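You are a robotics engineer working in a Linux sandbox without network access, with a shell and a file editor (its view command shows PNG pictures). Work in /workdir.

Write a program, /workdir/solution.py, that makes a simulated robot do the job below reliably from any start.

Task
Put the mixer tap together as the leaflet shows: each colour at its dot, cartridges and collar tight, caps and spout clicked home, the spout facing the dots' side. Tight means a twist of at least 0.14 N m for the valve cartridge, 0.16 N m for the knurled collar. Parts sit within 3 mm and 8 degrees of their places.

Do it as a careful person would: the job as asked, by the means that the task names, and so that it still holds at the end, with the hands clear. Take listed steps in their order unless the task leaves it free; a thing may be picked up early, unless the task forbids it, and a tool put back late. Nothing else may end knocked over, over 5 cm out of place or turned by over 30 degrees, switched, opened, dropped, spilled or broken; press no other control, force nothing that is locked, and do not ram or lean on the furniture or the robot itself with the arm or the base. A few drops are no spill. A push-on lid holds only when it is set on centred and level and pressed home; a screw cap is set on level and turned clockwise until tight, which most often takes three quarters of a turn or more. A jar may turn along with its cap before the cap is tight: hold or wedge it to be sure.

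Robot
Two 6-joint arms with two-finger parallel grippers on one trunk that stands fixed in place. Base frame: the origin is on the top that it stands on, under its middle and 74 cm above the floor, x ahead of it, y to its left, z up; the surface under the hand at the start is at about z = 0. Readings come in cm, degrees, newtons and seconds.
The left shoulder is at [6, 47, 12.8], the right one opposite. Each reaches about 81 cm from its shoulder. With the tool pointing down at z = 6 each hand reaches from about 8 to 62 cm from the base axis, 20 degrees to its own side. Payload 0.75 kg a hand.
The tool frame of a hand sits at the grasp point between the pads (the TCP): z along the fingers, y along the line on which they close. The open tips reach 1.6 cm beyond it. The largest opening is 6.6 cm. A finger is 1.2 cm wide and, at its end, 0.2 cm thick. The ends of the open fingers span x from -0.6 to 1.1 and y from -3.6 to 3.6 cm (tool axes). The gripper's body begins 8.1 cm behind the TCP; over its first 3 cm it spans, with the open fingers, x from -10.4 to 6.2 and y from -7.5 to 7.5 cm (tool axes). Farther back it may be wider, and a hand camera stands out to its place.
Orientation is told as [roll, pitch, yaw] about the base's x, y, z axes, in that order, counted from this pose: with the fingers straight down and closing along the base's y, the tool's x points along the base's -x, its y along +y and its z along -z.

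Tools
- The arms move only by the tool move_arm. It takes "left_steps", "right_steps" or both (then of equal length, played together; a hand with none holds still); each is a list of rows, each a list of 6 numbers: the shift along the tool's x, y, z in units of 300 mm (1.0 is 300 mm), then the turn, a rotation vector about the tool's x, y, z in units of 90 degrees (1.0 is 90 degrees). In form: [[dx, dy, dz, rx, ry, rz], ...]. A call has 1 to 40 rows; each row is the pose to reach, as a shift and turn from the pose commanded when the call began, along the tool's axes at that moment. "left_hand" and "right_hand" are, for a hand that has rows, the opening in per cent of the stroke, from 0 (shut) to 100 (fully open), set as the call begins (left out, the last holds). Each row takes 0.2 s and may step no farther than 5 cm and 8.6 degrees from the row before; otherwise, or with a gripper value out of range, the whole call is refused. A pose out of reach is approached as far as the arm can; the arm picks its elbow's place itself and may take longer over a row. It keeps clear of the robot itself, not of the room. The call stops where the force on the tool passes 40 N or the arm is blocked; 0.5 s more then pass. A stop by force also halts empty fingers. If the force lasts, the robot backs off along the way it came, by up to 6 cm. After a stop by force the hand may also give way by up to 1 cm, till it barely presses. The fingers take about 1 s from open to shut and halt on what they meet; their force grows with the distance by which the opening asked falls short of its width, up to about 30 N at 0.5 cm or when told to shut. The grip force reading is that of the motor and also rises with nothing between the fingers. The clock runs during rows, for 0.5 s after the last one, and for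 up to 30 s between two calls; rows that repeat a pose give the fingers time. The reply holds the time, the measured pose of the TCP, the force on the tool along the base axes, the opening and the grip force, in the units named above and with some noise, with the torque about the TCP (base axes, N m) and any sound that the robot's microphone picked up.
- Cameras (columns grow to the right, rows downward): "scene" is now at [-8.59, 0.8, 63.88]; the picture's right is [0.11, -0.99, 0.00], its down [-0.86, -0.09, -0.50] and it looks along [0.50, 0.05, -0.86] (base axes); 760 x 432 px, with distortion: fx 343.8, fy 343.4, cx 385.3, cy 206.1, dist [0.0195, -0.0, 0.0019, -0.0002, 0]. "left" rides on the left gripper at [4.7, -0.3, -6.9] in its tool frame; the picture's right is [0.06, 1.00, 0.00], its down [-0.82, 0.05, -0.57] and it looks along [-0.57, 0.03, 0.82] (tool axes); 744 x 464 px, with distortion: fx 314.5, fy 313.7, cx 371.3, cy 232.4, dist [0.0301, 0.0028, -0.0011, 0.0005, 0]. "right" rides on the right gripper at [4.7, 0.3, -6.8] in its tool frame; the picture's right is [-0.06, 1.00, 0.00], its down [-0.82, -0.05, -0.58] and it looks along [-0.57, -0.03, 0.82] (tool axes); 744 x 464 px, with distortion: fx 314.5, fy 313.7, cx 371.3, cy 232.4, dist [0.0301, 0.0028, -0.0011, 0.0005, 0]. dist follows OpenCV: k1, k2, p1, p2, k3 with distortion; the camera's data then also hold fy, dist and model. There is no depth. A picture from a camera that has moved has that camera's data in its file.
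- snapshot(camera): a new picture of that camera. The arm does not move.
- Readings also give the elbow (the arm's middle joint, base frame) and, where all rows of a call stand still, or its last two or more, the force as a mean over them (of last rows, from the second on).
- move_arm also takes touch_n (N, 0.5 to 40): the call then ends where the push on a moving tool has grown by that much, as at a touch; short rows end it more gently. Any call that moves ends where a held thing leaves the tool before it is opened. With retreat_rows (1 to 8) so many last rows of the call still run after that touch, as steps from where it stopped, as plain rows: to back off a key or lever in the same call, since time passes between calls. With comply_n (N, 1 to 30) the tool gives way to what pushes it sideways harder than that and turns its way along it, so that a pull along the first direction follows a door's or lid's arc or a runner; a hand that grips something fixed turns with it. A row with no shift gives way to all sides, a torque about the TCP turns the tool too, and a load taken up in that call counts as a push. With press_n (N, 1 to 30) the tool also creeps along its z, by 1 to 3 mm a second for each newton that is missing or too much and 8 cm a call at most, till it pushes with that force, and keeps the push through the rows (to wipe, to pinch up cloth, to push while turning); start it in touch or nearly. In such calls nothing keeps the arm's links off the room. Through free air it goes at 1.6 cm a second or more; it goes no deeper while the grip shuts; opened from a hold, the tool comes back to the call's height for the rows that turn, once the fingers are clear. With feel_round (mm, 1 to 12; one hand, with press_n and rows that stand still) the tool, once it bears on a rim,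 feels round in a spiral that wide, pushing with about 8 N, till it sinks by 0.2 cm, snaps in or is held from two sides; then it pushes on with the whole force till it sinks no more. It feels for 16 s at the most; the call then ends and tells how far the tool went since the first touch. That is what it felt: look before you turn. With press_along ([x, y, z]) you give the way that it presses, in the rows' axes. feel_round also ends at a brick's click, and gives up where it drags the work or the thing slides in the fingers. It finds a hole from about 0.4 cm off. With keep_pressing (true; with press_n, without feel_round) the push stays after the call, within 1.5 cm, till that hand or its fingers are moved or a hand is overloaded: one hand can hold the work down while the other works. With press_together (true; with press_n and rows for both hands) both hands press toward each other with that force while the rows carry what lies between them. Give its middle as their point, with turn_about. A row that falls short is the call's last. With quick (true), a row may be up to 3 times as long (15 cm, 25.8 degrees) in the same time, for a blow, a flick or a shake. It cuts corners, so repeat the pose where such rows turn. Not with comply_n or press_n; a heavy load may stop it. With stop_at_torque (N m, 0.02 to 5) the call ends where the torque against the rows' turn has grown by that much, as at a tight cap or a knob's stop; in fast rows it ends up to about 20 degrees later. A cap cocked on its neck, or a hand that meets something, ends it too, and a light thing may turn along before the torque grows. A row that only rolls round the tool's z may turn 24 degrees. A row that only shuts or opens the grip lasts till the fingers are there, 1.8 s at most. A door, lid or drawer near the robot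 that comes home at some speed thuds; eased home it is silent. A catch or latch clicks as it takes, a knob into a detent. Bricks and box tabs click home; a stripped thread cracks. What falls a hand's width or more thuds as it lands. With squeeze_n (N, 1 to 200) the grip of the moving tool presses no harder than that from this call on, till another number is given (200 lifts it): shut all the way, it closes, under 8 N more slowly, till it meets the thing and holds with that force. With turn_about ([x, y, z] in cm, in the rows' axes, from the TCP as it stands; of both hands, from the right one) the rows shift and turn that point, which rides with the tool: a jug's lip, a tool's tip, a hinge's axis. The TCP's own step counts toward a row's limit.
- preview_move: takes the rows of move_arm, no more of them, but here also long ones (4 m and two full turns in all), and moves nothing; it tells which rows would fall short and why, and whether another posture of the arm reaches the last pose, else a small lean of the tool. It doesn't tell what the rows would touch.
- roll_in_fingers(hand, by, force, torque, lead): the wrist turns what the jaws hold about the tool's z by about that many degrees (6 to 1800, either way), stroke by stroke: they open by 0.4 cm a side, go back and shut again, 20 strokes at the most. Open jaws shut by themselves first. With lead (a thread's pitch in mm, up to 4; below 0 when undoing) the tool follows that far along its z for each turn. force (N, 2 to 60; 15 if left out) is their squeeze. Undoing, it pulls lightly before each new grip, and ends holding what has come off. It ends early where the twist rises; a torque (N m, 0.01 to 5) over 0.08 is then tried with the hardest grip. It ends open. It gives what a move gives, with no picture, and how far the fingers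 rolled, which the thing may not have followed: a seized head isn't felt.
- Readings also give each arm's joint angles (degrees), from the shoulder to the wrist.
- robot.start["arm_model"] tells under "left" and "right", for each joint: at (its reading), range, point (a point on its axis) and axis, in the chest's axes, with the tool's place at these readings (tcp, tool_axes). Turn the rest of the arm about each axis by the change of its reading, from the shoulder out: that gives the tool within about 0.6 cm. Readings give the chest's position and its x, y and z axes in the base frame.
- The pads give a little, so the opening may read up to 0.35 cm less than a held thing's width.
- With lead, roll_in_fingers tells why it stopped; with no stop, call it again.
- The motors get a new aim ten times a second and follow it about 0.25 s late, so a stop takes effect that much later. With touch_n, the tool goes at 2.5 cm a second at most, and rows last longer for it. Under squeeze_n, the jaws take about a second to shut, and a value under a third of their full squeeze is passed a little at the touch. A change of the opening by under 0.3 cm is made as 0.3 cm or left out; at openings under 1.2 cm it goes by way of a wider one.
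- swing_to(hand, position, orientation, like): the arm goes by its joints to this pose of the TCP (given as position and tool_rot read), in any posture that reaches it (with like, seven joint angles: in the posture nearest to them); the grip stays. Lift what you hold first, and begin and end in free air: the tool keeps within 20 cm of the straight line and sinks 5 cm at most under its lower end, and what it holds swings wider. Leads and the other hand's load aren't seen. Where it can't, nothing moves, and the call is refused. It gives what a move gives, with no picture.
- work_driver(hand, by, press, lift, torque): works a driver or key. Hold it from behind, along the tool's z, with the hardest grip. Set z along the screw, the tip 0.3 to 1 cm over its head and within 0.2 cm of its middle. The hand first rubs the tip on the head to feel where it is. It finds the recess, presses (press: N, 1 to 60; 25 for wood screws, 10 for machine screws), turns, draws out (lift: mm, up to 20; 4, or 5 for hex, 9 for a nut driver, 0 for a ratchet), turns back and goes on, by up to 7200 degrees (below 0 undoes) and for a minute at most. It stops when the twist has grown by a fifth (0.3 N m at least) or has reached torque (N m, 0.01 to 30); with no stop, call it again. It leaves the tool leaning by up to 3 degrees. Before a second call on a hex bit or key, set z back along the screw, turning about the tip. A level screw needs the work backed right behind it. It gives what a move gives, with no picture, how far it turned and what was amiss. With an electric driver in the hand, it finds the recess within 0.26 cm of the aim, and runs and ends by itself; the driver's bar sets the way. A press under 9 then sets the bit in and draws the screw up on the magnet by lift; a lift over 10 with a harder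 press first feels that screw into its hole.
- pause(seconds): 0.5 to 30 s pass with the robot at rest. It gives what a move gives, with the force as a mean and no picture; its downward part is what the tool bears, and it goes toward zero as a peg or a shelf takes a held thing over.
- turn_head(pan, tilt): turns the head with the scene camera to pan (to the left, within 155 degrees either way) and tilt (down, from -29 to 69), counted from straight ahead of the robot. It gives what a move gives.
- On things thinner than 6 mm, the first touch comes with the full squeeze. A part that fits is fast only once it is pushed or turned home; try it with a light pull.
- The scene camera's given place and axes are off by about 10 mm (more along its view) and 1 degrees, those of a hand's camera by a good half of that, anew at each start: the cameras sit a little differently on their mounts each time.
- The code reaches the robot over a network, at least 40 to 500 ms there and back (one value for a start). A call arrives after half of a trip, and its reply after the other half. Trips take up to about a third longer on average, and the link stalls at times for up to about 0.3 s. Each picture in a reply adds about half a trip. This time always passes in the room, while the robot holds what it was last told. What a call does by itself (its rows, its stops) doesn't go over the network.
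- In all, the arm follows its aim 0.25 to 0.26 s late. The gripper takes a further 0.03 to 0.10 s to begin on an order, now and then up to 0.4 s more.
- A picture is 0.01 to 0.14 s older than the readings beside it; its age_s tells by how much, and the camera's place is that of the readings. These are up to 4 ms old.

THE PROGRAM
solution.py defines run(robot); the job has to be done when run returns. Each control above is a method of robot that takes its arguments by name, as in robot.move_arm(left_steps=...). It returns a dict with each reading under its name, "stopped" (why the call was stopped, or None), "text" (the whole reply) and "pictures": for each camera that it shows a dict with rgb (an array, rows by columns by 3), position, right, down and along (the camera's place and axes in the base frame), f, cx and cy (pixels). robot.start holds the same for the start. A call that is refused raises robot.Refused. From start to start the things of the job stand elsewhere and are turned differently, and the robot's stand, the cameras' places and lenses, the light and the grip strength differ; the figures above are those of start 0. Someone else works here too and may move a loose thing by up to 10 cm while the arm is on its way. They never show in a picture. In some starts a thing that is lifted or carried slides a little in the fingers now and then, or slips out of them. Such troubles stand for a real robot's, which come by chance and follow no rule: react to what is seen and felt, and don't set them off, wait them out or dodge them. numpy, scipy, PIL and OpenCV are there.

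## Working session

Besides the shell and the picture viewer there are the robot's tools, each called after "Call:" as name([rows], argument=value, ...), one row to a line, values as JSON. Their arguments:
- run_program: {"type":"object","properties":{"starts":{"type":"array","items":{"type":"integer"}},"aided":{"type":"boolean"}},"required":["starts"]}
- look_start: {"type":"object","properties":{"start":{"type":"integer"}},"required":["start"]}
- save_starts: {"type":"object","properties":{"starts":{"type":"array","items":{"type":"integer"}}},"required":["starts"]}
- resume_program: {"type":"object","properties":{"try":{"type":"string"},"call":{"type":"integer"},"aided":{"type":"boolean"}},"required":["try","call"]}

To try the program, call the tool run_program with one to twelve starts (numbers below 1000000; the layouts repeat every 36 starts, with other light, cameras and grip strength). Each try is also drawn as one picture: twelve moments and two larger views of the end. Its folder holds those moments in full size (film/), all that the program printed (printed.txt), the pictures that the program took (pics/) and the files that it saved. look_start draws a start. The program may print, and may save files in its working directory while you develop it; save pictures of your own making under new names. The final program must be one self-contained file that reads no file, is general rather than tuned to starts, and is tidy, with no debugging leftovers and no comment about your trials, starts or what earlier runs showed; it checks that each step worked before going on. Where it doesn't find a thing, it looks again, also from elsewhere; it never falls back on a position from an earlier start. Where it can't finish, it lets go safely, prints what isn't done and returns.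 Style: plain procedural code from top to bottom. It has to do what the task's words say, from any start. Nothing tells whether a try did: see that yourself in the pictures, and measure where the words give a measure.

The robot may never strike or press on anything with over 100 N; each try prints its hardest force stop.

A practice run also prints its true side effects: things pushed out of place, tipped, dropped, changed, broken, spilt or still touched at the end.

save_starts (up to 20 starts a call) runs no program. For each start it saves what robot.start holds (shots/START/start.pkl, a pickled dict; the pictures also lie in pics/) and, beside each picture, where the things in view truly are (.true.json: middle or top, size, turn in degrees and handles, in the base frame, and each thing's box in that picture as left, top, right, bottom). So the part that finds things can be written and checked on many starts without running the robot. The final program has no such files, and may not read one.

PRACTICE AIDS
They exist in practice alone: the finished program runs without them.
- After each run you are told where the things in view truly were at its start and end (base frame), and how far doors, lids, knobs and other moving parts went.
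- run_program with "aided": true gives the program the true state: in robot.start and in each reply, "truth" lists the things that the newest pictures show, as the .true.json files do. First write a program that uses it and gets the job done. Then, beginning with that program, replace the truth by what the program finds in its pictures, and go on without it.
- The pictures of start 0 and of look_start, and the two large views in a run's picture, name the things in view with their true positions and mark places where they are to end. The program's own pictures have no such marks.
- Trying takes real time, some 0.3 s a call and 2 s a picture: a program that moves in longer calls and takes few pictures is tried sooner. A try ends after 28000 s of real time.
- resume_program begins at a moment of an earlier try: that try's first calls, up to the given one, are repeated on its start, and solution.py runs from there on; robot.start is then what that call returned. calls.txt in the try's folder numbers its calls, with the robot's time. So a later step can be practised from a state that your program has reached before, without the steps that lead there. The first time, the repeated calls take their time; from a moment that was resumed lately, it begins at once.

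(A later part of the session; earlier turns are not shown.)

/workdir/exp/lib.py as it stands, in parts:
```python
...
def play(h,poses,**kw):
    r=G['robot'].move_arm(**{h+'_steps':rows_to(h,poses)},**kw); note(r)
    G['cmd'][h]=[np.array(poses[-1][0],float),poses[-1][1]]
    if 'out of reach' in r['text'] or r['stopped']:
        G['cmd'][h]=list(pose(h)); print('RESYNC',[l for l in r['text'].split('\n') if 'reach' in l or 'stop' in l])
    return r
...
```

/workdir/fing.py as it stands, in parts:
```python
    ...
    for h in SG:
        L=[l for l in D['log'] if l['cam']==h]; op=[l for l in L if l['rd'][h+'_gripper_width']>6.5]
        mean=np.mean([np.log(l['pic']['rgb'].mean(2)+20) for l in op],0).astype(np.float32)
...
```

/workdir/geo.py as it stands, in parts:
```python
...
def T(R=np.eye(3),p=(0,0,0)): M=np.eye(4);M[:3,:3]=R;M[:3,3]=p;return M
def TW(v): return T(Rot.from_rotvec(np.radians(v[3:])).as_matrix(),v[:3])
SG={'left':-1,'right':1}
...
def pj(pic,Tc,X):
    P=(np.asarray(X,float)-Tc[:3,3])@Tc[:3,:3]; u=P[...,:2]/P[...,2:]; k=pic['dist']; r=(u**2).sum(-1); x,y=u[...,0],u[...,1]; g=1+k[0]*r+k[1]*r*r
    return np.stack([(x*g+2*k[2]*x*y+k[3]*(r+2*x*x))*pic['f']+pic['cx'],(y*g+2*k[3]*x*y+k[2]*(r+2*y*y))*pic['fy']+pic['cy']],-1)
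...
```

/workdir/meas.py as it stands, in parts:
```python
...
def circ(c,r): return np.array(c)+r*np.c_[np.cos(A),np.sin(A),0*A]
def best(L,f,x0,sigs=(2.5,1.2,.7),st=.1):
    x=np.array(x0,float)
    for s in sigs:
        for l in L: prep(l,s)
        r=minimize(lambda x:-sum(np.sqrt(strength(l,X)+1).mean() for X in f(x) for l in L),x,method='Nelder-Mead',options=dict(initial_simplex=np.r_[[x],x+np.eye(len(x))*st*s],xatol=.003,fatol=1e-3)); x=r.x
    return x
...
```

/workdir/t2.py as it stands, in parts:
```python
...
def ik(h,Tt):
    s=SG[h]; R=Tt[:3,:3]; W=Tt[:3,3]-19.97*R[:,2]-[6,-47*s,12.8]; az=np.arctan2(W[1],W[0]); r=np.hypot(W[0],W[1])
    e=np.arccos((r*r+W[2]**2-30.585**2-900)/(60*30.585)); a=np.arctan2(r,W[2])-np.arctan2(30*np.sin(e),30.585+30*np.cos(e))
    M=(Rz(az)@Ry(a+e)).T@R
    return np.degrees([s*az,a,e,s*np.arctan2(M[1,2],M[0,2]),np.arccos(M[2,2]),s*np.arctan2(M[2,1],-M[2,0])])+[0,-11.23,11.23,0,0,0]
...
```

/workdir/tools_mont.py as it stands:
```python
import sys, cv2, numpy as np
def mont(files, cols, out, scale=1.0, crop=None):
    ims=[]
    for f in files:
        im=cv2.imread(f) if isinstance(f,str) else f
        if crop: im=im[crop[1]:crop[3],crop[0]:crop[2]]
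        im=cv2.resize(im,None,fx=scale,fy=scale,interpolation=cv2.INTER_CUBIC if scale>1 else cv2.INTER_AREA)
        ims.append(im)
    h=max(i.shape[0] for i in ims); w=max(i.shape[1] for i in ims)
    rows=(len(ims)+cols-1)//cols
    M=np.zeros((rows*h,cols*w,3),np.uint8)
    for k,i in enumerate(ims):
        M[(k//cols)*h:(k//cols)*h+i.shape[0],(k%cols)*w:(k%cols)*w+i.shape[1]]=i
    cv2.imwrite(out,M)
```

```bash
cd /workdir && cat > t3.py <<'E'
from t2 import *
O=pickle.load(open('runs/010_start0/log.pkl','rb')); h='left'
for tag,p,R,r in O:
    Tt=T(Rot.from_euler('xyz',r[h+'_tool_rot'],degrees=True).as_matrix()@np.diag([-1,1,-1]),r[h+'_position'])
    q=ik(h,Tt); qc=ik(h,T(R,p)); print('%-6s'%tag,p,np.array(r[h+'_position'])-p,'dq',qc-q,'qc',qc[[0,1,2,4]],r[h+'_ft_force'])
E
python t3.py
```

```text
pause  [30. 20. 14.] [-0.1   0.06 -0.86] dq [-0.05 -1.12 -0.31 -0.    0.09  0.16] qc [ 48.37   2.69 103.8   73.51] [3.6, -4.5, -0.2]
pause  [30. 20. 14.] [-0.12  0.07 -0.87] dq [-0.07 -1.09 -0.37 -0.01  0.11  0.14] qc [ 48.37   2.69 103.8   73.51] [2.7, -4.2, 0.0]
pause  [30. 20. 14.] [-0.13  0.08 -0.85] dq [-0.03 -1.01 -0.44 -0.07  0.17  0.2 ] qc [ 48.37   2.69 103.8   73.51] [2.2, -4.2, -0.5]
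step2  [30.  20.  13.8] [-0.12  0.07 -0.77] dq [-0.03 -0.91 -0.4  -0.07  0.18  0.19] qc [ 48.37   2.8  104.06  73.14] [3.1, -3.4, 1.0]
step2  [30.  20.  13.6] [-0.11  0.06 -0.63] dq [-0.04 -0.77 -0.3  -0.06  0.08  0.19] qc [ 48.37   2.91 104.32  72.77] [2.8, -3.6, 1.4]
step2  [30.  20.  13.4] [-0.08  0.05 -0.53] dq [-0.02 -0.67 -0.21 -0.05  0.04  0.2 ] qc [ 48.37   3.02 104.58  72.39] [-0.8, -0.2, -0.2]
step2  [30.  20.  13.2] [-0.08  0.06 -0.33] dq [-0.01 -0.55  0.03 -0.05 -0.33  0.21] qc [ 48.37   3.14 104.84  72.02] [0.4, -0.7, 0.8]
step2  [30. 20. 13.] [-0.08  0.03 -0.23] dq [-0.04 -0.44  0.1  -0.04 -0.36  0.17] qc [ 48.37   3.25 105.09  71.65] [0.8, -0.6, 2.3]
step2  [30.  20.  12.8] [-0.05  0.05 -0.1 ] dq [ 0.01 -0.29  0.16 -0.03 -0.44  0.22] qc [ 48.37   3.37 105.34  71.28] [-0.6, -0.5, 2.2]
step2  [30.  20.  12.6] [-0.08  0.07 -0.12] dq [-0.04 -0.28  0.12  0.04 -0.47  0.15] qc [ 48.37   3.5  105.59  70.91] [0.4, -0.4, 2.8]
step2  [30.  20.  12.4] [-0.07  0.05 -0.12] dq [-0.05 -0.32  0.17  0.04 -0.48  0.14] qc [ 48.37   3.62 105.84  70.54] [0.2, -0.9, 1.5]
step2  [30.  20.  12.6] [-0.08  0.06 -0.34] dq [-0.05 -0.43 -0.14  0.04 -0.07  0.14] qc [ 48.37   3.5  105.59  70.91] [-0.7, 1.2, -1.2]
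step2  [30.  20.  12.8] [-0.11  0.1  -0.54] dq [ 0.   -0.6  -0.33 -0.05  0.08  0.22] qc [ 48.37   3.37 105.34  71.28] [-0.9, 1.4, -1.3]
step2  [30. 20. 13.] [-0.22  0.16 -0.76] dq [-0.06 -0.69 -0.66 -0.07  0.22  0.17] qc [ 48.37   3.25 105.09  71.65] [-0.3, 0.1, -2.2]
step2  [30.  20.  13.2] [-0.26  0.27 -0.91] dq [-0.02 -0.81 -0.82 -0.01  0.14  0.2 ] qc [ 48.37   3.14 104.84  72.02] [-1.4, 2.2, -3.0]
step2  [30.  20.  13.4] [-0.24  0.22 -0.94] dq [-0.05 -0.91 -0.75 -0.01  0.17  0.17] qc [ 48.37   3.02 104.58  72.39] [-1.9, 1.7, -2.5]
step2  [30.  20.  13.6] [-0.23  0.22 -0.97] dq [-0.03 -1.02 -0.67 -0.02  0.06  0.19] qc [ 48.37   2.91 104.32  72.77] [-1.2, 1.6, -3.7]
step2  [30.  20.  13.8] [-0.21  0.24 -1.08] dq [ 0.02 -1.16 -0.72 -0.03  0.1   0.24] qc [ 48.37   2.8  104.06  73.14] [-1.4, 0.9, -2.4]
step2  [30. 20. 14.] [-0.23  0.23 -1.17] dq [-0.05 -1.23 -0.8   0.04  0.19  0.15] qc [ 48.37   2.69 103.8   73.51] [0.6, 0.8, -2.7]
step2  [30.  20.  13.8] [-0.22  0.22 -0.94] dq [-0.01 -1.09 -0.52 -0.03 -0.16  0.21] qc [ 48.37   2.8  104.06  73.14] [-0.4, 0.5, -0.9]
step2  [30.  20.  13.6] [-0.18  0.17 -0.72] dq [-0.06 -0.95 -0.25  0.06 -0.36  0.13] qc [ 48.37   2.91 104.32  72.77] [1.0, -2.0, -0.2]
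step2  [30.  20.  13.4] [-0.11  0.06 -0.54] dq [-0.07 -0.85 -0.01  0.   -0.34  0.14] qc [ 48.37   3.02 104.58  72.39] [1.8, -2.4, 1.6]
step2  [30.  20.  13.2] [-0.05  0.05 -0.44] dq [-0.01 -0.8   0.12  0.01 -0.39  0.19] qc [ 48.37   3.14 104.84  72.02] [2.1, -2.7, 2.4]
pause  [30.  20.  13.2] [-0.07  0.08 -0.48] dq [-0.01 -0.76 -0.01  0.01 -0.3   0.2 ] qc [ 48.37   3.14 104.84  72.02] [0.9, -2.0, 2.1]
pause  [30.  20.  13.2] [-0.1   0.09 -0.5 ] dq [-0.03 -0.72 -0.1   0.01 -0.25  0.17] qc [ 48.37   3.14 104.84  72.02] [0.0, -1.9, 2.0]
step0  [29.8 20.  13.2] [ 0.09  0.1  -0.51] dq [ 0.21 -0.94  0.16  0.01 -0.28  0.41] qc [ 48.6    2.9  105.14  71.96] [1.7, -2.3, 1.5]
step0  [29.6 20.  13.2] [ 0.03  0.1  -0.66] dq [ 0.11 -1.18  0.16  0.05 -0.4   0.2 ] qc [ 48.84   2.66 105.43  71.9 ] [4.0, -3.2, 0.8]
step0  [29.4 20.  13.2] [ 0.03  0.14 -0.8 ] dq [ 0.17 -1.39  0.13  0.03 -0.44  0.37] qc [ 49.09   2.43 105.73  71.84] [4.1, -3.4, 0.5]
step0  [29.2 20.  13.2] [ 0.07  0.11 -0.84] dq [ 0.19 -1.5   0.19  0.02 -0.39  0.29] qc [ 49.33   2.2  106.02  71.78] [3.5, -4.6, 0.3]
step0  [29.  20.  13.2] [ 0.05  0.11 -0.81] dq [ 0.13 -1.42  0.14  0.09 -0.35  0.21] qc [ 49.57   1.96 106.31  71.72] [3.9, -5.1, 0.4]
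step0  [28.8 20.  13.2] [ 0.08  0.17 -0.85] dq [ 0.27 -1.44  0.08  0.01 -0.34  0.38] qc [ 49.82   1.73 106.6   71.67] [4.6, -4.5, 0.1]
step0  [28.6 20.  13.2] [ 0.03  0.1  -0.86] dq [ 0.14 -1.49  0.11 -0.   -0.32  0.26] qc [ 50.07   1.5  106.88  71.61] [4.1, -4.8, 0.5]
step0  [28.4 20.  13.2] [ 0.05  0.13 -0.82] dq [ 0.16 -1.41  0.08  0.07 -0.31  0.25] qc [ 50.32   1.28 107.16  71.56] [4.3, -5.0, 0.4]
step0  [28.6 20.  13.2] [-0.16  0.13 -0.82] dq [-0.1  -1.17 -0.22  0.07 -0.25 -0.01] qc [ 50.07   1.5  106.88  71.61] [2.0, -2.2, -0.6]
step0  [28.8 20.  13.2] [-0.34  0.13 -0.8 ] dq [-0.33 -0.95 -0.45  0.07 -0.24 -0.14] qc [ 49.82   1.73 106.6   71.67] [-1.8, 1.6, -2.3]
step0  [29.  20.  13.2] [-0.37  0.19 -0.74] dq [-0.27 -0.65 -0.69  0.03 -0.08 -0.07] qc [ 49.57   1.96 106.31  71.72] [-2.4, 3.0, -0.7]
step0  [29.2 20.  13.2] [-0.37  0.24 -0.64] dq [-0.23 -0.43 -0.76  0.05 -0.09 -0.04] qc [ 49.33   2.2  106.02  71.78] [-3.2, 3.0, -1.4]
step0  [29.4 20.  13.2] [-0.36  0.2  -0.55] dq [-0.23 -0.3  -0.73 -0.01 -0.03 -0.02] qc [ 49.09   2.43 105.73  71.84] [-3.2, 3.8, -1.8]
step0  [29.6 20.  13.2] [-0.4   0.19 -0.55] dq [-0.28 -0.27 -0.78 -0.   -0.02 -0.08] qc [ 48.84   2.66 105.43  71.9 ] [-3.8, 3.9, -0.4]
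step0  [29.8 20.  13.2] [-0.35  0.17 -0.56] dq [-0.28 -0.32 -0.73  0.08  0.05 -0.11] qc [ 48.6    2.9  105.14  71.96] [-3.1, 2.9, -1.7]
step0  [30.  20.  13.2] [-0.36  0.14 -0.57] dq [-0.33 -0.35 -0.71  0.09  0.06 -0.15] qc [ 48.37   3.14 104.84  72.02] [-3.6, 3.5, -2.3]
step0  [29.8 20.  13.2] [-0.14  0.14 -0.56] dq [-0.07 -0.6  -0.37  0.09 -0.02  0.11] qc [ 48.6    2.9  105.14  71.96] [-0.8, 1.8, -1.2]
step0  [29.6 20.  13.2] [ 0.06  0.14 -0.55] dq [ 0.17 -0.83 -0.06  0.09 -0.1   0.35] qc [ 48.84   2.66 105.43  71.9 ] [0.5, -0.1, -0.9]
step0  [29.4 20.  13.2] [ 0.1   0.09 -0.6 ] dq [ 0.18 -1.06  0.13  0.07 -0.2   0.36] qc [ 49.09   2.43 105.73  71.84] [2.8, -4.3, 0.8]
step0  [29.2 20.  13.2] [ 0.13  0.1  -0.71] dq [ 0.23 -1.24  0.13  0.06 -0.16  0.32] qc [ 49.33   2.2  106.02  71.78] [3.7, -4.5, 0.4]
pause  [29.2 20.  13.2] [ 0.1   0.13 -0.72] dq [ 0.23 -1.17  0.02  0.06 -0.12  0.42] qc [ 49.33   2.2  106.02  71.78] [3.3, -3.8, -0.6]
pause  [29.2 20.  13.2] [ 0.08  0.13 -0.73] dq [ 0.2  -1.16 -0.02  0.06 -0.1   0.39] qc [ 49.33   2.2  106.02  71.78] [2.7, -2.9, -0.6]
step1  [29.2 19.8 13.2] [-0.02  0.26 -0.71] dq [ 0.22 -0.85 -0.37  0.05 -0.06  0.31] qc [ 49.54   2.47 105.68  71.85] [0.6, -1.2, -0.8]
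step1  [29.2 19.6 13.2] [-0.12  0.35 -0.7 ] dq [ 0.19 -0.61 -0.65  0.04 -0.02  0.29] qc [ 49.74   2.74 105.34  71.92] [-1.3, 3.0, -1.8]
step1  [29.2 19.4 13.2] [-0.14  0.35 -0.56] dq [ 0.16 -0.32 -0.73  0.06  0.05  0.24] qc [ 49.95   3.01 105.    71.99] [-3.6, 3.5, -1.8]
step1  [29.2 19.2 13.2] [-0.12  0.37 -0.55] dq [ 0.2  -0.31 -0.72  0.06  0.03  0.28] qc [ 50.15   3.29 104.65  72.06] [-2.8, 4.4, -2.0]
step1  [29.2 19.  13.2] [-0.09  0.33 -0.49] dq [ 0.23 -0.31 -0.6  -0.01 -0.02  0.34] qc [ 50.36   3.56 104.3   72.14] [-3.3, 3.5, -2.1]
step1  [29.2 18.8 13.2] [-0.13  0.4  -0.53] dq [ 0.21 -0.24 -0.77  0.05  0.01  0.4 ] qc [ 50.56   3.84 103.95  72.21] [-2.7, 4.7, -1.1]
step1  [29.2 18.6 13.2] [-0.2   0.37 -0.57] dq [ 0.1  -0.22 -0.87  0.05  0.09  0.29] qc [ 50.75   4.11 103.59  72.29] [-3.4, 3.6, -1.1]
step1  [29.2 18.4 13.2] [-0.09  0.33 -0.54] dq [ 0.19 -0.38 -0.6   0.05 -0.02  0.28] qc [ 50.95   4.39 103.24  72.37] [-2.9, 2.1, -0.2]
step1  [29.2 18.6 13.2] [-0.11  0.12 -0.54] dq [-0.04 -0.65 -0.26  0.05 -0.1   0.15] qc [ 50.75   4.11 103.59  72.29] [1.2, -0.6, 1.4]
step1  [29.2 18.8 13.2] [-0.12 -0.07 -0.55] dq [-0.24 -0.91  0.05  0.05 -0.15 -0.05] qc [ 50.56   3.84 103.95  72.21] [2.1, -1.8, 0.5]
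step1  [29.2 19.  13.2] [-0.07 -0.1  -0.64] dq [-0.24 -1.19  0.24  0.1  -0.26 -0.07] qc [ 50.36   3.56 104.3   72.14] [1.9, -3.0, 1.8]
step1  [29.2 19.2 13.2] [-0.15 -0.12 -0.82] dq [-0.34 -1.42  0.15  0.08 -0.23 -0.16] qc [ 50.15   3.29 104.65  72.06] [3.3, -5.0, 0.1]
step1  [29.2 19.4 13.2] [-0.18 -0.1  -0.88] dq [-0.32 -1.52  0.15 -0.01 -0.33 -0.1 ] qc [ 49.95   3.01 105.    71.99] [4.0, -5.4, 0.7]
step1  [29.2 19.6 13.2] [-0.17 -0.04 -0.86] dq [-0.28 -1.49  0.14  0.07 -0.43 -0.09] qc [ 49.74   2.74 105.34  71.92] [4.4, -5.1, 0.0]
step1  [29.2 19.8 13.2] [-0.19  0.   -0.81] dq [-0.24 -1.33  0.04  0.01 -0.41 -0.03] qc [ 49.54   2.47 105.68  71.85] [3.9, -5.1, 0.8]
step1  [29.2 20.  13.2] [-0.08 -0.06 -0.86] dq [-0.17 -1.57  0.23  0.01 -0.37  0.04] qc [ 49.33   2.2  106.02  71.78] [4.3, -5.4, 0.1]
step1  [29.2 19.8 13.2] [-0.08  0.15 -0.86] dq [ 0.05 -1.29 -0.12  0.02 -0.29  0.26] qc [ 49.54   2.47 105.68  71.85] [1.8, -3.3, -0.5]
step1  [29.2 19.6 13.2] [-0.08  0.34 -0.85] dq [ 0.21 -0.98 -0.49  0.09 -0.17  0.29] qc [ 49.74   2.74 105.34  71.92] [0.5, 0.7, 0.3]
step1  [29.2 19.4 13.2] [-0.14  0.43 -0.78] dq [ 0.26 -0.7  -0.7   0.02 -0.16  0.37] qc [ 49.95   3.01 105.    71.99] [-2.1, 3.2, -1.1]
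step1  [29.2 19.2 13.2] [-0.17  0.47 -0.7 ] dq [ 0.22 -0.43 -0.88  0.1  -0.05  0.29] qc [ 50.15   3.29 104.65  72.06] [-2.0, 2.8, -1.3]
pause  [29.2 19.2 13.2] [-0.14  0.42 -0.66] dq [ 0.24 -0.46 -0.76  0.04 -0.07  0.34] qc [ 50.15   3.29 104.65  72.06] [-0.7, 2.1, -0.9]
pause  [29.2 19.2 13.2] [-0.13  0.38 -0.64] dq [ 0.17 -0.47 -0.7   0.12 -0.05  0.34] qc [ 50.15   3.29 104.65  72.06] [-1.9, 2.4, -0.8]
z0.2   [29.2 19.2 16.2] [-0.09  0.22 -1.26] dq [ 0.1  -1.45 -0.69  0.04  0.08  0.21] qc [ 50.15   1.82 100.55  77.63] [-0.1, -0.5, -3.6]
hold   [29.2 19.2 16.2] [-0.08  0.2  -1.21] dq [ 0.05 -1.43 -0.62  0.11  0.05  0.14] qc [ 50.15   1.82 100.55  77.63] [0.9, -0.1, -3.2]
z0.2   [29.2 19.2 13.2] [-0.03  0.15 -0.1 ] dq [ 0.07 -0.18  0.02  0.1  -0.42  0.14] qc [ 50.15   3.29 104.65  72.06] [0.6, 0.0, 2.0]
hold   [29.2 19.2 13.2] [-0.04  0.16 -0.2 ] dq [ 0.07 -0.3  -0.03  0.08 -0.39  0.15] qc [ 50.15   3.29 104.65  72.06] [0.5, -0.2, 1.7]
z0.5   [29.2 19.2 16.2] [-0.11  0.18 -1.31] dq [ 0.03 -1.51 -0.72  0.04  0.16  0.24] qc [ 50.15   1.82 100.55  77.63] [0.3, -0.2, -3.5]
hold   [29.2 19.2 16.2] [-0.1   0.17 -1.27] dq [-0.01 -1.47 -0.68  0.11  0.15  0.18] qc [ 50.15   1.82 100.55  77.63] [0.5, -0.4, -3.0]
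z0.5   [29.2 19.2 13.2] [-0.03  0.14 -0.12] dq [ 0.05 -0.2   0.01  0.1  -0.39  0.23] qc [ 50.15   3.29 104.65  72.06] [1.5, -0.3, 3.0]
hold   [29.2 19.2 13.2] [-0.05  0.15 -0.16] dq [ 0.08 -0.23 -0.03  0.02 -0.38  0.28] qc [ 50.15   3.29 104.65  72.06] [0.5, 0.2, 2.2]
z1     [29.2 19.2 16.2] [-0.19  0.27 -1.34] dq [ 0.02 -1.3  -1.03  0.04  0.27  0.23] qc [ 50.15   1.82 100.55  77.63] [1.0, -0.5, -3.3]
hold   [29.2 19.2 16.2] [-0.18  0.25 -1.29] dq [-0.03 -1.28 -0.96  0.11  0.24  0.16] qc [ 50.15   1.82 100.55  77.63] [1.3, -0.7, -2.9]
z1     [29.2 19.2 13.2] [-0.04  0.11 -0.18] dq [ 0.01 -0.27 -0.02  0.1  -0.28  0.18] qc [ 50.15   3.29 104.65  72.06] [0.1, -0.3, 2.1]
hold   [29.2 19.2 13.2] [-0.05  0.12 -0.21] dq [ 0.01 -0.26 -0.09  0.1  -0.22  0.18] qc [ 50.15   3.29 104.65  72.06] [1.0, -0.6, 2.6]
z3     [29.2 19.2 16.2] [-0.1   0.17 -1.29] dq [ 0.03 -1.52 -0.66  0.04  0.12  0.24] qc [ 50.15   1.82 100.55  77.63] [-0.1, 0.2, -3.3]
hold   [29.2 19.2 16.2] [-0.09  0.16 -1.24] dq [-0.01 -1.48 -0.6   0.11  0.09  0.18] qc [ 50.15   1.82 100.55  77.63] [0.5, -0.1, -2.6]
z3     [29.2 19.2 13.2] [-0.05  0.11 -0.09] dq [ 0.   -0.2   0.08  0.1  -0.45  0.17] qc [ 50.15   3.29 104.65  72.06] [0.3, -1.1, 2.7]
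hold   [29.2 19.2 13.2] [-0.06  0.12 -0.12] dq [-0.   -0.2   0.01  0.1  -0.39  0.17] qc [ 50.15   3.29 104.65  72.06] [1.0, -0.2, 2.0]
```

```bash
mkdir -p /workdir/src && cd /workdir && cat > src/a_base.py <<'E'
import cv2
import numpy as np
from scipy.optimize import least_squares
from scipy.spatial.transform import Rotation

# ---------------------------------------------------------------- arm geometry (cm, degrees)

SIDE = {'left': -1, 'right': 1}
UPPER_ARM, FOREARM, HAND_LENGTH, ELBOW_BEND = 30.585, 30.0, 19.97, 11.23
JOINT_LOW = np.array([-170, -100, 24, -170, 12, -171])
JOINT_HIGH = np.array([170, 67, 168, 170, 122, 171])
FULL_OPENING = 6.6
DOWN = np.diag([-1.0, 1.0, -1.0])
UP = np.array([0.0, 0.0, 1.0])
ARM = {}


def turn(axis, degrees):
    """Rotation matrices about the x, y or z axis (0, 1, 2)."""
    angle = np.radians(degrees)
    i, j = (axis + 1) % 3, (axis + 2) % 3
    R = np.zeros(np.shape(angle) + (3, 3))
    R[..., axis, axis] = 1
    R[..., i, i] = R[..., j, j] = np.cos(angle)
    R[..., j, i] = np.sin(angle)
    R[..., i, j] = -np.sin(angle)
    return R


def frame(R=np.eye(3), p=(0, 0, 0)):
    T = np.zeros(np.broadcast_shapes(np.shape(R)[:-2], np.shape(p)[:-1]) + (4, 4))
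    T[..., :3, :3], T[..., :3, 3], T[..., 3, 3] = R, p, 1
    return T


def twist(v):
    """The frame given by a shift and a rotation vector."""
    return frame(Rotation.from_rotvec(v[3:6], degrees=True).as_matrix(), v[:3])


def rotvec(R):
    return Rotation.from_matrix(R[..., :3, :3]).as_rotvec(degrees=True)


def carry(T, points):
    return points @ np.swapaxes(T[..., :3, :3], -1, -2) + T[..., None, :3, 3]


def shifted(T, shift):
    return frame(p=shift) @ T


def length(v):
    return np.linalg.norm(v, axis=-1)


def wrap(degrees, period=360):
    return (degrees + period / 2) % period - period / 2


def tip_frame(p, heading, pitch=0.0):
    """Fingertips at p, closing level and across the heading; a negative pitch leans them along it."""
    return frame(turn(2, heading) @ turn(1, pitch) @ DOWN, p)


def shoulder(hand):
    return np.array([6.0, -47.0 * SIDE[hand], 12.8])


def forward(hand, q):
    """Tool frame and elbow for the joint angles q."""
    s = SIDE[hand]
    plane = turn(2, s * q[..., 0])
    fore = plane @ turn(1, q[..., 1] + q[..., 2])
    R = fore @ turn(2, s * q[..., 3]) @ turn(1, q[..., 4]) @ turn(2, s * q[..., 5])
    elbow = shoulder(hand) + UPPER_ARM * (plane @ turn(1, q[..., 1] + ELBOW_BEND))[..., 2]
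    return frame(R, elbow + FOREARM * fore[..., 2] + HAND_LENGTH * R[..., 2]), elbow


def inverse(hand, T):
    """Joint angles for tool frames, elbow up; what lies beyond reach gets a stretched elbow."""
    s = SIDE[hand]
    wrist = T[..., :3, 3] - HAND_LENGTH * T[..., :3, 2] - shoulder(hand)
    heading = np.degrees(np.arctan2(wrist[..., 1], wrist[..., 0]))
    bend = np.arccos(np.clip((length(wrist) ** 2 - UPPER_ARM ** 2 - FOREARM ** 2) / (2 * UPPER_ARM * FOREARM), -1, 1))
    lean = np.degrees(np.arctan2(length(wrist[..., :2]), wrist[..., 2])
                      - np.arctan2(FOREARM * np.sin(bend), UPPER_ARM + FOREARM * np.cos(bend)))
    bend = np.degrees(bend)
    M = np.swapaxes(turn(2, heading) @ turn(1, lean + bend), -1, -2) @ T[..., :3, :3]
    return np.stack([s * heading, lean - ELBOW_BEND, bend + ELBOW_BEND,
                     s * np.degrees(np.arctan2(M[..., 1, 2], M[..., 0, 2])),
                     np.degrees(np.arccos(np.clip(M[..., 2, 2], -1, 1))),
                     s * np.degrees(np.arctan2(M[..., 2, 1], -M[..., 2, 0]))], -1)


def flange(hand, q):
    """Where the tool truly is for the joint readings q."""
    return ARM[hand]['base'] @ forward(hand, q + ARM[hand]['offset'])[0]


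def tips(hand, q=None):
    return flange(hand, ARM[hand]['q'] if q is None else q) @ ARM[hand]['tips']


def joints_for(hand, T):
    arm = ARM[hand]
    return inverse(hand, np.linalg.inv(arm['base']) @ T @ np.linalg.inv(arm['tips'])) - arm['offset']


def in_range(q, spare=0.0):
    return ((q > JOINT_LOW + spare) & (q < JOINT_HIGH - spare)).all(-1)


# ---------------------------------------------------------------- moving

def read_tool(hand, reply):
    R = Rotation.from_euler('xyz', reply[hand + '_tool_rot'], degrees=True).as_matrix() @ DOWN
    return frame(R, reply[hand + '_position'])


def take_readings(hand, reply):
    arm = ARM[hand]
    arm['q'] = inverse(hand, read_tool(hand, reply))
    arm['width'] = reply[hand + '_gripper_width']


def follow(robot, hand, path, learn=True, **options):
    """Run through joint angles, one a row. Each command leads its joint by the joint's sag and friction."""
    arm = ARM[hand]
    at, way, lead, poses = arm['q'].copy(), np.zeros(6), arm['command'] - arm['q'], [forward(hand, arm['command'])[0]]
    command = arm['command']
    for q in path:
        moves = np.abs(q - at) > 0.03
        way = np.where(moves, np.sign(q - at), way)
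        at = np.where(moves, q, at)
        lead = np.where(way != 0, arm['sag'] + way * arm['friction'], lead)
        step = at + lead - command
        goal = forward(hand, command + step)[0]
        rows = int(max(length(goal[:3, 3] - poses[-1][:3, 3]) / 4.4, length(rotvec(goal @ np.linalg.inv(poses[-1]))) / 7.8)) + 1
        poses += [forward(hand, command + step * (k + 1) / rows)[0] for k in range(rows)]
        command = command + step
    for first in range(0, len(poses) - 1, 40):
        steps = np.linalg.inv(poses[first]) @ np.array(poses[first + 1:first + 41])
        reply = robot.move_arm(**{hand + '_steps': np.c_[steps[:, :3, 3] / 30, rotvec(steps) / 90].tolist()}, **options)
        take_readings(hand, reply)
        if reply['stopped'] or 'out of reach' in reply['text']:
            print('STOP', reply['text'])
            arm['command'] = arm['q'].copy()
            return reply
    arm['command'] = command
    if learn:
        error = np.clip(command - arm['q'] - lead, -0.7, 0.7) * (way != 0)
        arm['sag'] += 0.75 * error
        arm['friction'] = np.clip(arm['friction'] + 0.15 * error * way, 0.03, 1.3)
    return reply


def straight(hand, start, goal, step):
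    """Joint angles along the straight way between two fingertip frames."""
    move = np.r_[goal[:3, 3] - start[:3, 3], rotvec(goal @ np.linalg.inv(start))]
    share = np.linspace(0, 1, int(max(length(move[:3]) / step, length(move[3:]) / 7)) + 2)[1:, None]
    R = Rotation.from_rotvec(share * move[3:], degrees=True).as_matrix() @ start[:3, :3]
    return list(joints_for(hand, frame(R, start[:3, 3] + share * move[:3])))


def slide(robot, hand, goal, step=0.6, **options):
    path = straight(hand, tips(hand), goal, step)
    return follow(robot, hand, path + path[-1:], **options)


def settle(robot, hand, goal, within=0.04):
    """Correct until the fingertips rest over the goal."""
    for _ in range(5):
        error = tips(hand)[:3, 3] - goal[:3, 3]
        if length(error[:2]) < within and abs(error[2]) < 2.5 * within:
            break
        follow(robot, hand, [joints_for(hand, goal)] * 2)
E
cat > mkcal.py <<'E'
from meas import *
g,X=pickle.load(open('tmp/fing.pkl','rb')); out={}
for k,(s,h) in enumerate([(s,h) for s in (0,1,7) for h in SG]):
    D=pickle.load(open(f'runs/006_start{s}/cal.pkl','rb')); x=D['cal'][h]; L=[l for l in D['log'] if l['cam']==h]
    S=T(p=[6,-47*SG[h],12.8]); M=np.linalg.inv(L[0]['Ttool'])@L[0]['Tcam']; y=X[k]
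    out.setdefault(s,{})[h]=dict(base=(S@TW(x[:6])@np.linalg.inv(S)).tolist(),offset=x[6:12].tolist(),mount=M.tolist(),tips=(np.linalg.inv(TW([0,0,0,0,0,y[6]])@TW(y[:6]))@T(p=[.38,.05,1.67])).tolist())
D=pickle.load(open('runs/006_start0/cal.pkl','rb'))
for h in SG:
  for y,z,r in((10.5,6.4,(1.08,1.45)),(3,7.35,(1.4,1.75)),(-4.5,6.4,(1.08,1.45))):
    L=[l for l in D['log'] if l['cam']==h and l['tag']=='p']
    L=[l for l in L if (lambda u:20<u[0]<720 and 20<u[1]<150)(pj(l['pic'],l['Tcam'],[34.5,y,z])) and np.linalg.norm(l['Tcam'][:3,3]-[34.5,y,z])<28]
    print(h,len(L),best(L,lambda x:[circ(x,a) for a in r],[34.5,y,z]))
open('exp/cal0.py','w').write('CAL=%r\n'%out[0])
E
python mkcal.py
```

```text
left 7 [34.47 10.54  6.38]
left 3 [34.45  3.05  7.38]
left 2 [34.51 -4.47  6.39]
right 1 [34.67 10.87  5.87]
right 3 [34.54  3.11  7.18]
right 10 [34.54 -4.45  6.42]
```

```bash
cd /workdir && cat > exp/x.py <<'E'
import pickle
np.set_printoptions(precision=2,suppress=True,linewidth=200)
LOG=[]
def init(robot,swing=True):
    for h in SIDE:
        ARM[h]={k:np.array(v) for k,v in CAL[h].items()}
        ARM[h].update(sag=np.array([0,-.7,-.3,0,-.1,0.]),friction=np.array([.2,.55,.42,.2,.25,.2]))
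        r=robot.start if h+'_position' in robot.start else robot.pause(seconds=.5)
        take_readings(h,r); ARM[h]['command']=ARM[h]['q'].copy()
    ARM['truth']=robot.start.get('truth')
def swing(robot,h,T):
    q=joints_for(h,T); F=forward(h,q)[0]
    r=robot.swing_to(hand=h,position=F[:3,3].tolist(),orientation=Rotation.from_matrix(F[:3,:3]@DOWN).as_euler('xyz',degrees=True).tolist())
    take_readings(h,r); ARM[h]['command']=q
def jmove(robot,h,T,**kw):
    a=ARM[h]['q']; b=joints_for(h,T); assert in_range(b),b
    n=int(max(length(T[:3,3]-tips(h)[:3,3])/3,np.abs(b-a).max()/7))+2
    return follow(robot,h,list(np.linspace(a,b,n)[1:])+[b],**kw)
def snap(robot,c,tag):
    r=robot.snapshot(camera=c); p=r['pictures'][c]
    LOG.append(dict(cam=c,tag=tag,pic=p,truth=r.get('truth'),Tcam=None if c=='scene' else flange(c,ARM[c]['q'])@ARM[c]['mount'],tips=None if c=='scene' else tips(c),width=None if c=='scene' else ARM[c]['width']))
    if r.get('truth'): ARM['truth']=r['truth']
    return r
def tru(i): 
    t=ARM['truth']; return [(x['name'],x['centre'],x['yaw'],x['tilt']) for x in t if x['name']==i]
def save(): pickle.dump(LOG,open('log.pkl','wb'))
def rep(tag,h,r,goal=None):
    T=tips(h); print(tag,T[:3,3],'' if goal is None else 'err %s rot %s'%(T[:3,3]-goal[:3,3],rotvec(T@np.linalg.inv(goal))),'w',ARM[h]['width'],'F',r and r.get(h+'_ft_force'),r and r.get(h+'_wrist_torque'),'grip',r and r.get(h+'_grip_force'),r and [l for l in r['text'].split('\n') if 'sound' in l or 'click' in l or 'microphone' in l] or '')
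def jaw(robot,h,w,rows=5,**kw):
    r=robot.move_arm(**{h+'_steps':[[0]*6]*rows,h+'_hand':float(np.clip(w/6.6*100,0,100))},**kw); take_readings(h,r); return r
def jac(h,q):
    A=forward(h,q)[0]@ARM[h]['tips']; B=forward(h,q+np.eye(6)*1e-3)[0]@ARM[h]['tips']
    return np.c_[(B[:,:3,3]-A[:3,3])/100,np.radians(rotvec(B@np.linalg.inv(A)))].T/np.radians(1e-3)
def pick(robot,h,T,opening,squeeze,tag,up=4):
    jmove(robot,h,shifted(T,[0,0,12-T[2,3]]),**{h+'_hand':min(100,opening/6.6*100)})
    slide(robot,h,shifted(T,[0,0,up]),1.5); snap(robot,h,tag+' hover')
    G=shifted(T,[0,0,1.2]); r=slide(robot,h,G); rep(tag+' pre',h,r,G); settle(robot,h,G); rep(tag+' settled',h,r,G)
    r=slide(robot,h,T,.3); rep(tag+' down',h,r,T); settle(robot,h,T); rep(tag+' settled',h,r,T)
    r=jaw(robot,h,0,8,squeeze_n=squeeze); rep(tag+' shut',h,r,T); snap(robot,h,tag+' shut'); ARM[h]['T']=tips(h)
    r=slide(robot,h,shifted(T,[0,0,12-T[2,3]]),1.5); rep(tag+' up',h,r); snap(robot,h,tag+' up')
E
cat > exp/m1.py <<'E'
def run(robot):
    init(robot); h='left'
    swing(robot,'left',tip_frame([24,14,14],-40)); swing(robot,'right',tip_frame([33,-3,12],90,-40))
    T=tip_frame([24,14,1.5],-40); jaw(robot,h,0)
    r=slide(robot,h,T,1); rep('pre',h,r,T); settle(robot,h,T); rep('set',h,r,T)
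    for z in (.6,.3,.1,-.1,-.3,-.6,-1,-1.5,-2,-3):
        G=tip_frame([24,14,z],-40); r=follow(robot,h,[joints_for(h,G)]*3,learn=z>.2); rep('z%g'%z,h,r,G)
        print('   dq',ARM[h]['command']-ARM[h]['q'],'tau',jac(h,ARM[h]['q']).T@np.r_[r[h+'_mean force'] if h+'_mean force' in r else r[h+'_ft_force'],np.array(r[h+'_wrist_torque'])+np.cross(-(tips(h)[:3,3]-flange(h,ARM[h]['q'])[:3,3])/100,r[h+'_ft_force'])])
        if z in(.6,-3): snap(robot,h,'press')
    print(jac(h,ARM[h]['q']),ARM[h]['sag'],ARM[h]['friction'])
    slide(robot,h,tip_frame([24,14,1],-40),.3,learn=False)
    for n in (8,20):
        r=robot.move_arm(left_steps=[[0]*6]*15,press_n=n); take_readings(h,r); rep('press%d'%n,h,r,G); print(r['text'])
    swing(robot,h,tip_frame([24,14,12],-40))
    pick(robot,h,tip_frame([18.2,21.3,.4],-40),3.2,5,'seal')
    dz=ARM[h]['T'][2,3]; off=ARM[h]['T'][:3,3]-[18.2,21.3,0]; print(off)
    P=np.array([34.5,10.54,6.4+dz])
    jmove(robot,h,tip_frame(P+[0,0,5],-40)); snap(robot,h,'over')
    G=tip_frame(P+[0,0,.5],-40); r=slide(robot,h,G); rep('pre',h,r,G); settle(robot,h,G); rep('set',h,r,G); snap(robot,h,'pre'); snap(robot,'right','pre')
    G=tip_frame(P+[0,0,-dz+.05],-40); r=slide(robot,h,G,.2,learn=False); rep('in',h,r,G); snap(robot,h,'in'); snap(robot,'right','in')
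    r=jaw(robot,h,3); rep('open',h,r,G)
    slide(robot,h,tip_frame(P+[3,-2.5,3],-40)); snap(robot,h,'done'); print(tru('seat seal'))
    save()
E
cat src/a_base.py exp/cal0.py exp/x.py exp/m1.py > solution.py
```

```text
(no output)
```

Call:
run_program(starts=[0], aided=true)

```text
start 0: the program ran to its end; ended at 82 s after 51 calls; force stops 3, the hardest at 47 N; side effects: none; picture: runs/011_start0/film.png
truly, at the start (base frame, cm): seat seal middle [18.2, 21.3, 0.4], turned 157.0 degrees; base ring middle [32.9, 22.3, 0.4], turned 90.0 degrees; valve shroud middle [44.1, -3.7, 1.7], turned -103.0 degrees; cross handle middle [23.8, 29.4, 0.8], turned 92.0 degrees; seat seal middle [26.8, -14.3, 0.4], turned -156.0 degrees; base ring middle [16.7, -35.6, 0.4], turned -61.0 degrees; valve shroud middle [13.2, -2.5, 1.7], turned 75.0 degrees; cross handle middle [11.0, -12.7, 0.8], turned 168.0 degrees; flow strainer middle [13.9, 18.3, 0.4], turned -99.0 degrees; spout bush middle [48.9, -38.7, 0.7], turned -160.0 degrees; spout seal middle [29.9, 47.1, 0.4], turned -31.0 degrees; valve cartridge middle [44.5, 16.8, 1.4], turned 87.0 degrees; index cap middle [34.5, -28.8, 0.6], turned -41.0 degrees; valve cartridge middle [52.7, 33.7, 1.4], turned -101.0 degrees; index cap middle [24.6, 4.2, 0.6], turned -70.0 degrees; knurled collar middle [31.9, 33.9, 0.9], turned -108.0 degrees
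truly, at the end (base frame, cm): seat seal middle [34.4, 10.5, 4.8], turned 150.0 degrees; base ring middle [32.9, 22.3, 0.4], turned 90.0 degrees; valve shroud middle [44.1, -3.7, 1.7], turned -103.0 degrees; cross handle middle [23.8, 29.4, 0.8], turned 92.0 degrees; seat seal middle [26.8, -14.3, 0.4], turned -156.0 degrees; base ring middle [16.7, -35.6, 0.4], turned -61.0 degrees; valve shroud middle [13.2, -2.5, 1.7], turned 75.0 degrees; cross handle middle [11.0, -12.7, 0.8], turned 168.0 degrees; flow strainer middle [13.9, 18.3, 0.4], turned -99.0 degrees; spout bush middle [48.9, -38.7, 0.7], turned -160.0 degrees; spout seal middle [29.9, 47.1, 0.4], turned -31.0 degrees; valve cartridge middle [44.5, 16.8, 1.4], turned 87.0 degrees; index cap middle [34.5, -28.8, 0.6], turned -41.0 degrees; valve cartridge middle [52.7, 33.7, 1.4], turned -101.0 degrees; index cap middle [24.6, 4.2, 0.6], turned -70.0 degrees; knurled collar middle [31.9, 33.9, 0.9], turned -108.0 degrees
01], [0.0, 1.0, 0.0], [-0.0001, 0.0, 1.0]]
head pan, tilt: [6.2, 59.7]
stops so far: 3, the hardest at 47 N
press20 [24.58 13.16 -0.03] err [ 0.58 -0.84  2.97] rot [-2.44 -1.53  0.03] w 0.0 F [-3.2, 6.0, 20.5] [0.3, 0.27, -0.02] grip 0.0 
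time_s: 41.9
left_position: [25.09, 12.94, 1.49]
left_tool_rot: [1.4, -2.9, -40.4]
left_ft_force: [-3.2, 6.0, 20.5]
left_mean force: [-4.0, 5.81, 20.88]
left_wrist_torque: [0.3, 0.27, -0.02]
left_gripper_width: 0.0
left_grip_force: 0.0
left_joint angles: [61.9, 17.1, 0.0, 110.5, -3.0, 50.3, 23.5]
left_elbow: [12.79, 34.2, 39.7]
right_position: [32.66, -4.03, 12.03]
right_tool_rot: [0.6, -38.7, 90.4]
right_ft_force: [0.4, 0.6, 1.0]
right_mean force: [0.27, 0.15, 0.04]
right_wrist_torque: [-0.03, 0.04, 0.04]
right_gripper_width: 6.6
right_grip_force: 0.1
right_joint angles: [48.5, 15.0, 0.0, 100.0, 39.5, 41.9, -66.8]
right_elbow: [14.88, -36.9, 40.21]
left joints allow a turn about the tool's z of: [200.0, -150.0]
chest position: [-0.01, 0.01, 12.8]
chest axes: [[1.0, 0.0, 0.0002], [0.0, 1.0, 0.0001], [-0.0002, -0.0001, 1.0]]
head pan, tilt: [6.2, 59.7]
stops so far: 3, the hardest at 47 N
seal pre [18.17 21.39  1.58] err [-0.03  0.09 -0.02] rot [0.05 0.05 0.05] w 3.2 F [0.3, -1.6, 2.6] [0.17, 0.07, 0.03] grip 0.1 
seal settled [18.23 21.32  1.52] err [ 0.03  0.02 -0.08] rot [0.05 0.05 0.05] w 3.2 F [0.3, -1.6, 2.6] [0.17, 0.07, 0.03] grip 0.1 
seal down [18.28 21.24  0.47] err [ 0.08 -0.06  0.07] rot [-0.07 -0.04 -0.27] w 3.2 F [0.6, -1.9, 2.3] [0.21, 0.07, -0.05] grip 0.1 
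seal settled [18.22 21.33  0.33] err [ 0.02  0.03 -0.07] rot [0.13 0.2  0.13] w 3.2 F [0.6, -1.9, 2.3] [0.21, 0.07, -0.05] grip 0.1 
seal shut [18.15 21.25  0.35] err [-0.05 -0.05 -0.05] rot [ 0.1  -0.    0.43] w 1.62 F [-0.3, 0.5, -0.5] [0.11, 0.11, 0.03] grip 5.2 
seal up [18.1  21.34 12.04]  w 1.62 F [0.5, 0.3, -3.6] [-0.14, -0.11, 0.0] grip 4.5 
[-0.05 -0.05  0.35]
pre [34.5  10.52  7.27] err [ 0.   -0.02  0.02] rot [ 0.18  0.08 -0.01] w 1.62 F [1.6, -1.1, 2.8] [0.18, 0.09, 0.02] grip 5.6 
set [34.5  10.52  7.27] err [ 0.   -0.02  0.02] rot [ 0.18  0.08 -0.01] w 1.62 F [1.6, -1.1, 2.8] [0.18, 0.09, 0.02] grip 5.6 
in [34.5  10.54  6.42] err [-0.   -0.   -0.03] rot [ 0.19  0.07 -0.05] w 1.62 F [0.2, 0.1, 2.7] [0.18, 0.08, -0.01] grip 5.3 
open [34.94 11.08  6.38] err [ 0.44  0.54 -0.07] rot [0.32 0.06 0.15] w 3.0 F [0.3, 2.5, 6.4] [0.08, 0.08, -0.03] grip 0.0 
[('seat seal', [34.4, 10.5, 4.8], 150.0, 0), ('seat seal', [26.8, -14.3, 0.4], -156.0, 0)]
```

```bash
cd /workdir && grep -v "^left_\|^right_\|^chest\|^head\|joints allow" runs/011_start0/printed.txt | head -90; cat > showlog.py <<'E'
import pickle,sys,cv2
from tools_mont import mont
L=pickle.load(open(sys.argv[1]+'/log.pkl','rb')); sel=eval(sys.argv[2]) if len(sys.argv)>2 else range(len(L))
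ims=[]
for k in sel:
    l=L[k]; im=l['pic']['rgb'][:,:,::-1].copy()
    if len(sys.argv)>3: c=eval(sys.argv[3]); im=im[c[1]:c[3],c[0]:c[2]].copy()
    cv2.putText(im,'%d %s %s'%(k,l['cam'],l['tag']),(4,im.shape[0]-8),0,.5,(0,255,255)); ims.append(im)
cols=int(sys.argv[4]) if len(sys.argv)>4 else 3
mont(ims,cols,'tmp/m.png',min(2,1800/cols/ims[0].shape[1]))
E
python showlog.py runs/011_start0 'range(2,11)'
```

```text
pre [23.99 14.09  1.46] err [-0.01  0.09 -0.04] rot [ 0.07 -0.16 -0.15] w 0.0 F [-0.5, -1.1, 2.9] [0.17, 0.07, 0.01] grip 23.7 
set [24.09 13.93  1.53] err [ 0.09 -0.07  0.03] rot [-0.24  0.1   0.24] w 0.0 F [-0.5, -1.1, 2.9] [0.17, 0.07, 0.01] grip 23.7 
z0.6 [24.07 13.92  0.75] err [ 0.07 -0.08  0.15] rot [-0.33 -0.24 -0.09] w 0.0 F [1.3, -1.0, 1.6] [0.16, 0.13, -0.02] grip 23.4 
   dq [ 0.27 -0.07 -0.03 -0.19 -0.14  0.33] tau [-0.04 -0.71 -0.64 -0.02  0.04 -0.03]
z0.3 [23.97 13.99  0.25] err [-0.03 -0.01 -0.05] rot [ 0.14  0.02 -0.09] w 0.0 F [-0.1, -1.3, 1.9] [0.14, 0.07, 0.01] grip 23.3 
   dq [ 0.19 -0.22  0.05  0.04 -0.24  0.3 ] tau [ 0.06 -0.88 -0.69 -0.    0.04  0.  ]
z0.1 [23.96 14.01  0.06] err [-0.04  0.01 -0.04] rot [ 0.13  0.15 -0.08] w 0.0 F [0.4, -0.7, 2.0] [0.21, 0.05, -0.01] grip 23.6 
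   dq [-0.06 -0.32  0.13 -0.06 -0.39  0.45] tau [ 0.1  -0.93 -0.82 -0.03  0.01 -0.02]
z-0.1 [23.95 14.02 -0.09] err [-0.05  0.02  0.01] rot [0.14 0.15 0.03] w 0.0 F [-1.4, -0.5, 8.7] [0.19, 0.04, -0.02] grip 23.3 
   dq [-0.07 -0.25  0.13 -0.24 -0.47  0.31] tau [ 0.18 -2.35 -1.5  -0.05  0.12 -0.03]
z-0.3 [23.96 14.02 -0.09] err [-0.04  0.02  0.21] rot [0.14 0.15 0.03] w 0.0 F [-1.4, 1.9, 12.7] [0.23, 0.08, -0.06] grip 24.1 
   dq [-0.06 -0.03  0.25 -0.25 -0.81  0.32] tau [ 0.26 -4.35 -2.04 -0.05  0.62 -0.06]
z-0.6 [23.96 14.02 -0.09] err [-0.04  0.02  0.51] rot [0.08 0.07 0.04] w 0.0 F [-3.5, 4.8, 20.4] [0.27, 0.1, 0.01] grip 23.4 
   dq [-0.08  0.37  0.34 -0.2  -1.2   0.27] tau [ 0.35 -6.57 -2.16  0.05  1.48  0.01]
z-1 [23.97 14.02 -0.09] err [-0.03  0.02  0.91] rot [-0.25 -0.19  0.06] w 0.0 F [-5.1, 7.7, 30.3] [0.43, 0.38, 0.08] grip 23.9 
   dq [-0.11  1.08  0.17 -0.11 -1.34 -0.26] tau [ 0.39 -9.56 -2.57  0.24  2.62  0.06]
STOP time_s: 29.1
stops so far: 1, the hardest at 46 N
stopped in row 3 (left hand): the force on the tool passed its limit at 46 N (the readings are from after the stop); the commanded pose is now the measured one
z-1.5 [23.8  13.75 -0.07] err [-0.2  -0.25  1.43] rot [-0.57 -0.44 -0.23] w 0.0 F [-0.1, 0.0, -1.2] [-0.2, -0.02, 0.0] grip 0.0 
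   dq [0. 0. 0. 0. 0. 0.] tau [  0.16 -12.62  -3.42   0.03   2.95  -0.03]
STOP time_s: 30.5
stops so far: 2, the hardest at 46 N
stopped in row 3 (left hand): the force on the tool passed its limit at 46 N (the readings are from after the stop); the commanded pose is now the measured one
z-2 [23.84 13.77 -0.08] err [-0.16 -0.23  1.92] rot [-0.93 -0.42 -0.22] w 0.0 F [0.2, 0.0, 2.1] [-0.03, 0.07, 0.01] grip 0.0 
   dq [0. 0. 0. 0. 0. 0.] tau [  0.74 -10.85  -2.96   0.33   2.61  -0.01]
STOP time_s: 31.8
stops so far: 3, the hardest at 47 N
stopped in row 3 (left hand): the force on the tool passed its limit at 47 N (the readings are from after the stop); the commanded pose is now the measured one
z-3 [23.84 13.77 -0.08] err [-0.16 -0.23  2.92] rot [-0.95 -0.28 -0.22] w 0.0 F [-0.8, 1.3, 3.1] [-0.03, 0.06, 0.0] grip 0.6 
   dq [0. 0. 0. 0. 0. 0.] tau [  0.29 -13.15  -1.65   0.12   4.47  -0.04]
[[-0.33 -0.06 -0.19 -0.15 -0.1  -0.  ]
 [-0.18  0.12  0.35 -0.08  0.19 -0.  ]
 [ 0.   -0.38 -0.23 -0.    0.   -0.  ]
 [-0.    0.89  0.89 -0.37  0.9  -0.03]
 [ 0.    0.47  0.47  0.7   0.44 -0.01]
 [-1.   -0.   -0.    0.61  0.04  1.  ]] [ 0.11 -0.75 -0.32 -0.07 -0.07  0.09] [0.16 0.54 0.37 0.1  0.16 0.21]
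press8 [24.57 13.16 -0.03] err [ 0.57 -0.84  2.97] rot [-2.24 -1.43  0.02] w 0.0 F [0.3, -2.3, 5.9] [0.17, 0.14, 0.03] grip 0.2 
time_s: 38.0
stops so far: 3, the hardest at 47 N
press20 [24.58 13.16 -0.03] err [ 0.58 -0.84  2.97] rot [-2.44 -1.53  0.03] w 0.0 F [-3.2, 6.0, 20.5] [0.3, 0.27, -0.02] grip 0.0 
time_s: 41.9
stops so far: 3, the hardest at 47 N
seal pre [18.17 21.39  1.58] err [-0.03  0.09 -0.02] rot [0.05 0.05 0.05] w 3.2 F [0.3, -1.6, 2.6] [0.17, 0.07, 0.03] grip 0.1 
seal settled [18.23 21.32  1.52] err [ 0.03  0.02 -0.08] rot [0.05 0.05 0.05] w 3.2 F [0.3, -1.6, 2.6] [0.17, 0.07, 0.03] grip 0.1 
seal down [18.28 21.24  0.47] err [ 0.08 -0.06  0.07] rot [-0.07 -0.04 -0.27] w 3.2 F [0.6, -1.9, 2.3] [0.21, 0.07, -0.05] grip 0.1 
seal settled [18.22 21.33  0.33] err [ 0.02  0.03 -0.07] rot [0.13 0.2  0.13] w 3.2 F [0.6, -1.9, 2.3] [0.21, 0.07, -0.05] grip 0.1 
seal shut [18.15 21.25  0.35] err [-0.05 -0.05 -0.05] rot [ 0.1  -0.    0.43] w 1.62 F [-0.3, 0.5, -0.5] [0.11, 0.11, 0.03] grip 5.2 
seal up [18.1  21.34 12.04]  w 1.62 F [0.5, 0.3, -3.6] [-0.14, -0.11, 0.0] grip 4.5 
[-0.05 -0.05  0.35]
pre [34.5  10.52  7.27] err [ 0.   -0.02  0.02] rot [ 0.18  0.08 -0.01] w 1.62 F [1.6, -1.1, 2.8] [0.18, 0.09, 0.02] grip 5.6 
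set [34.5  10.52  7.27] err [ 0.   -0.02  0.02] rot [ 0.18  0.08 -0.01] w 1.62 F [1.6, -1.1, 2.8] [0.18, 0.09, 0.02] grip 5.6 
in [34.5  10.54  6.42] err [-0.   -0.   -0.03] rot [ 0.19  0.07 -0.05] w 1.62 F [0.2, 0.1, 2.7] [0.18, 0.08, -0.01] grip 5.3 
open [34.94 11.08  6.38] err [ 0.44  0.54 -0.07] rot [0.32 0.06 0.15] w 3.0 F [0.3, 2.5, 6.4] [0.08, 0.08, -0.03] grip 0.0 
[('seat seal', [34.4, 10.5, 4.8], 150.0, 0), ('seat seal', [26.8, -14.3, 0.4], -156.0, 0)]
```

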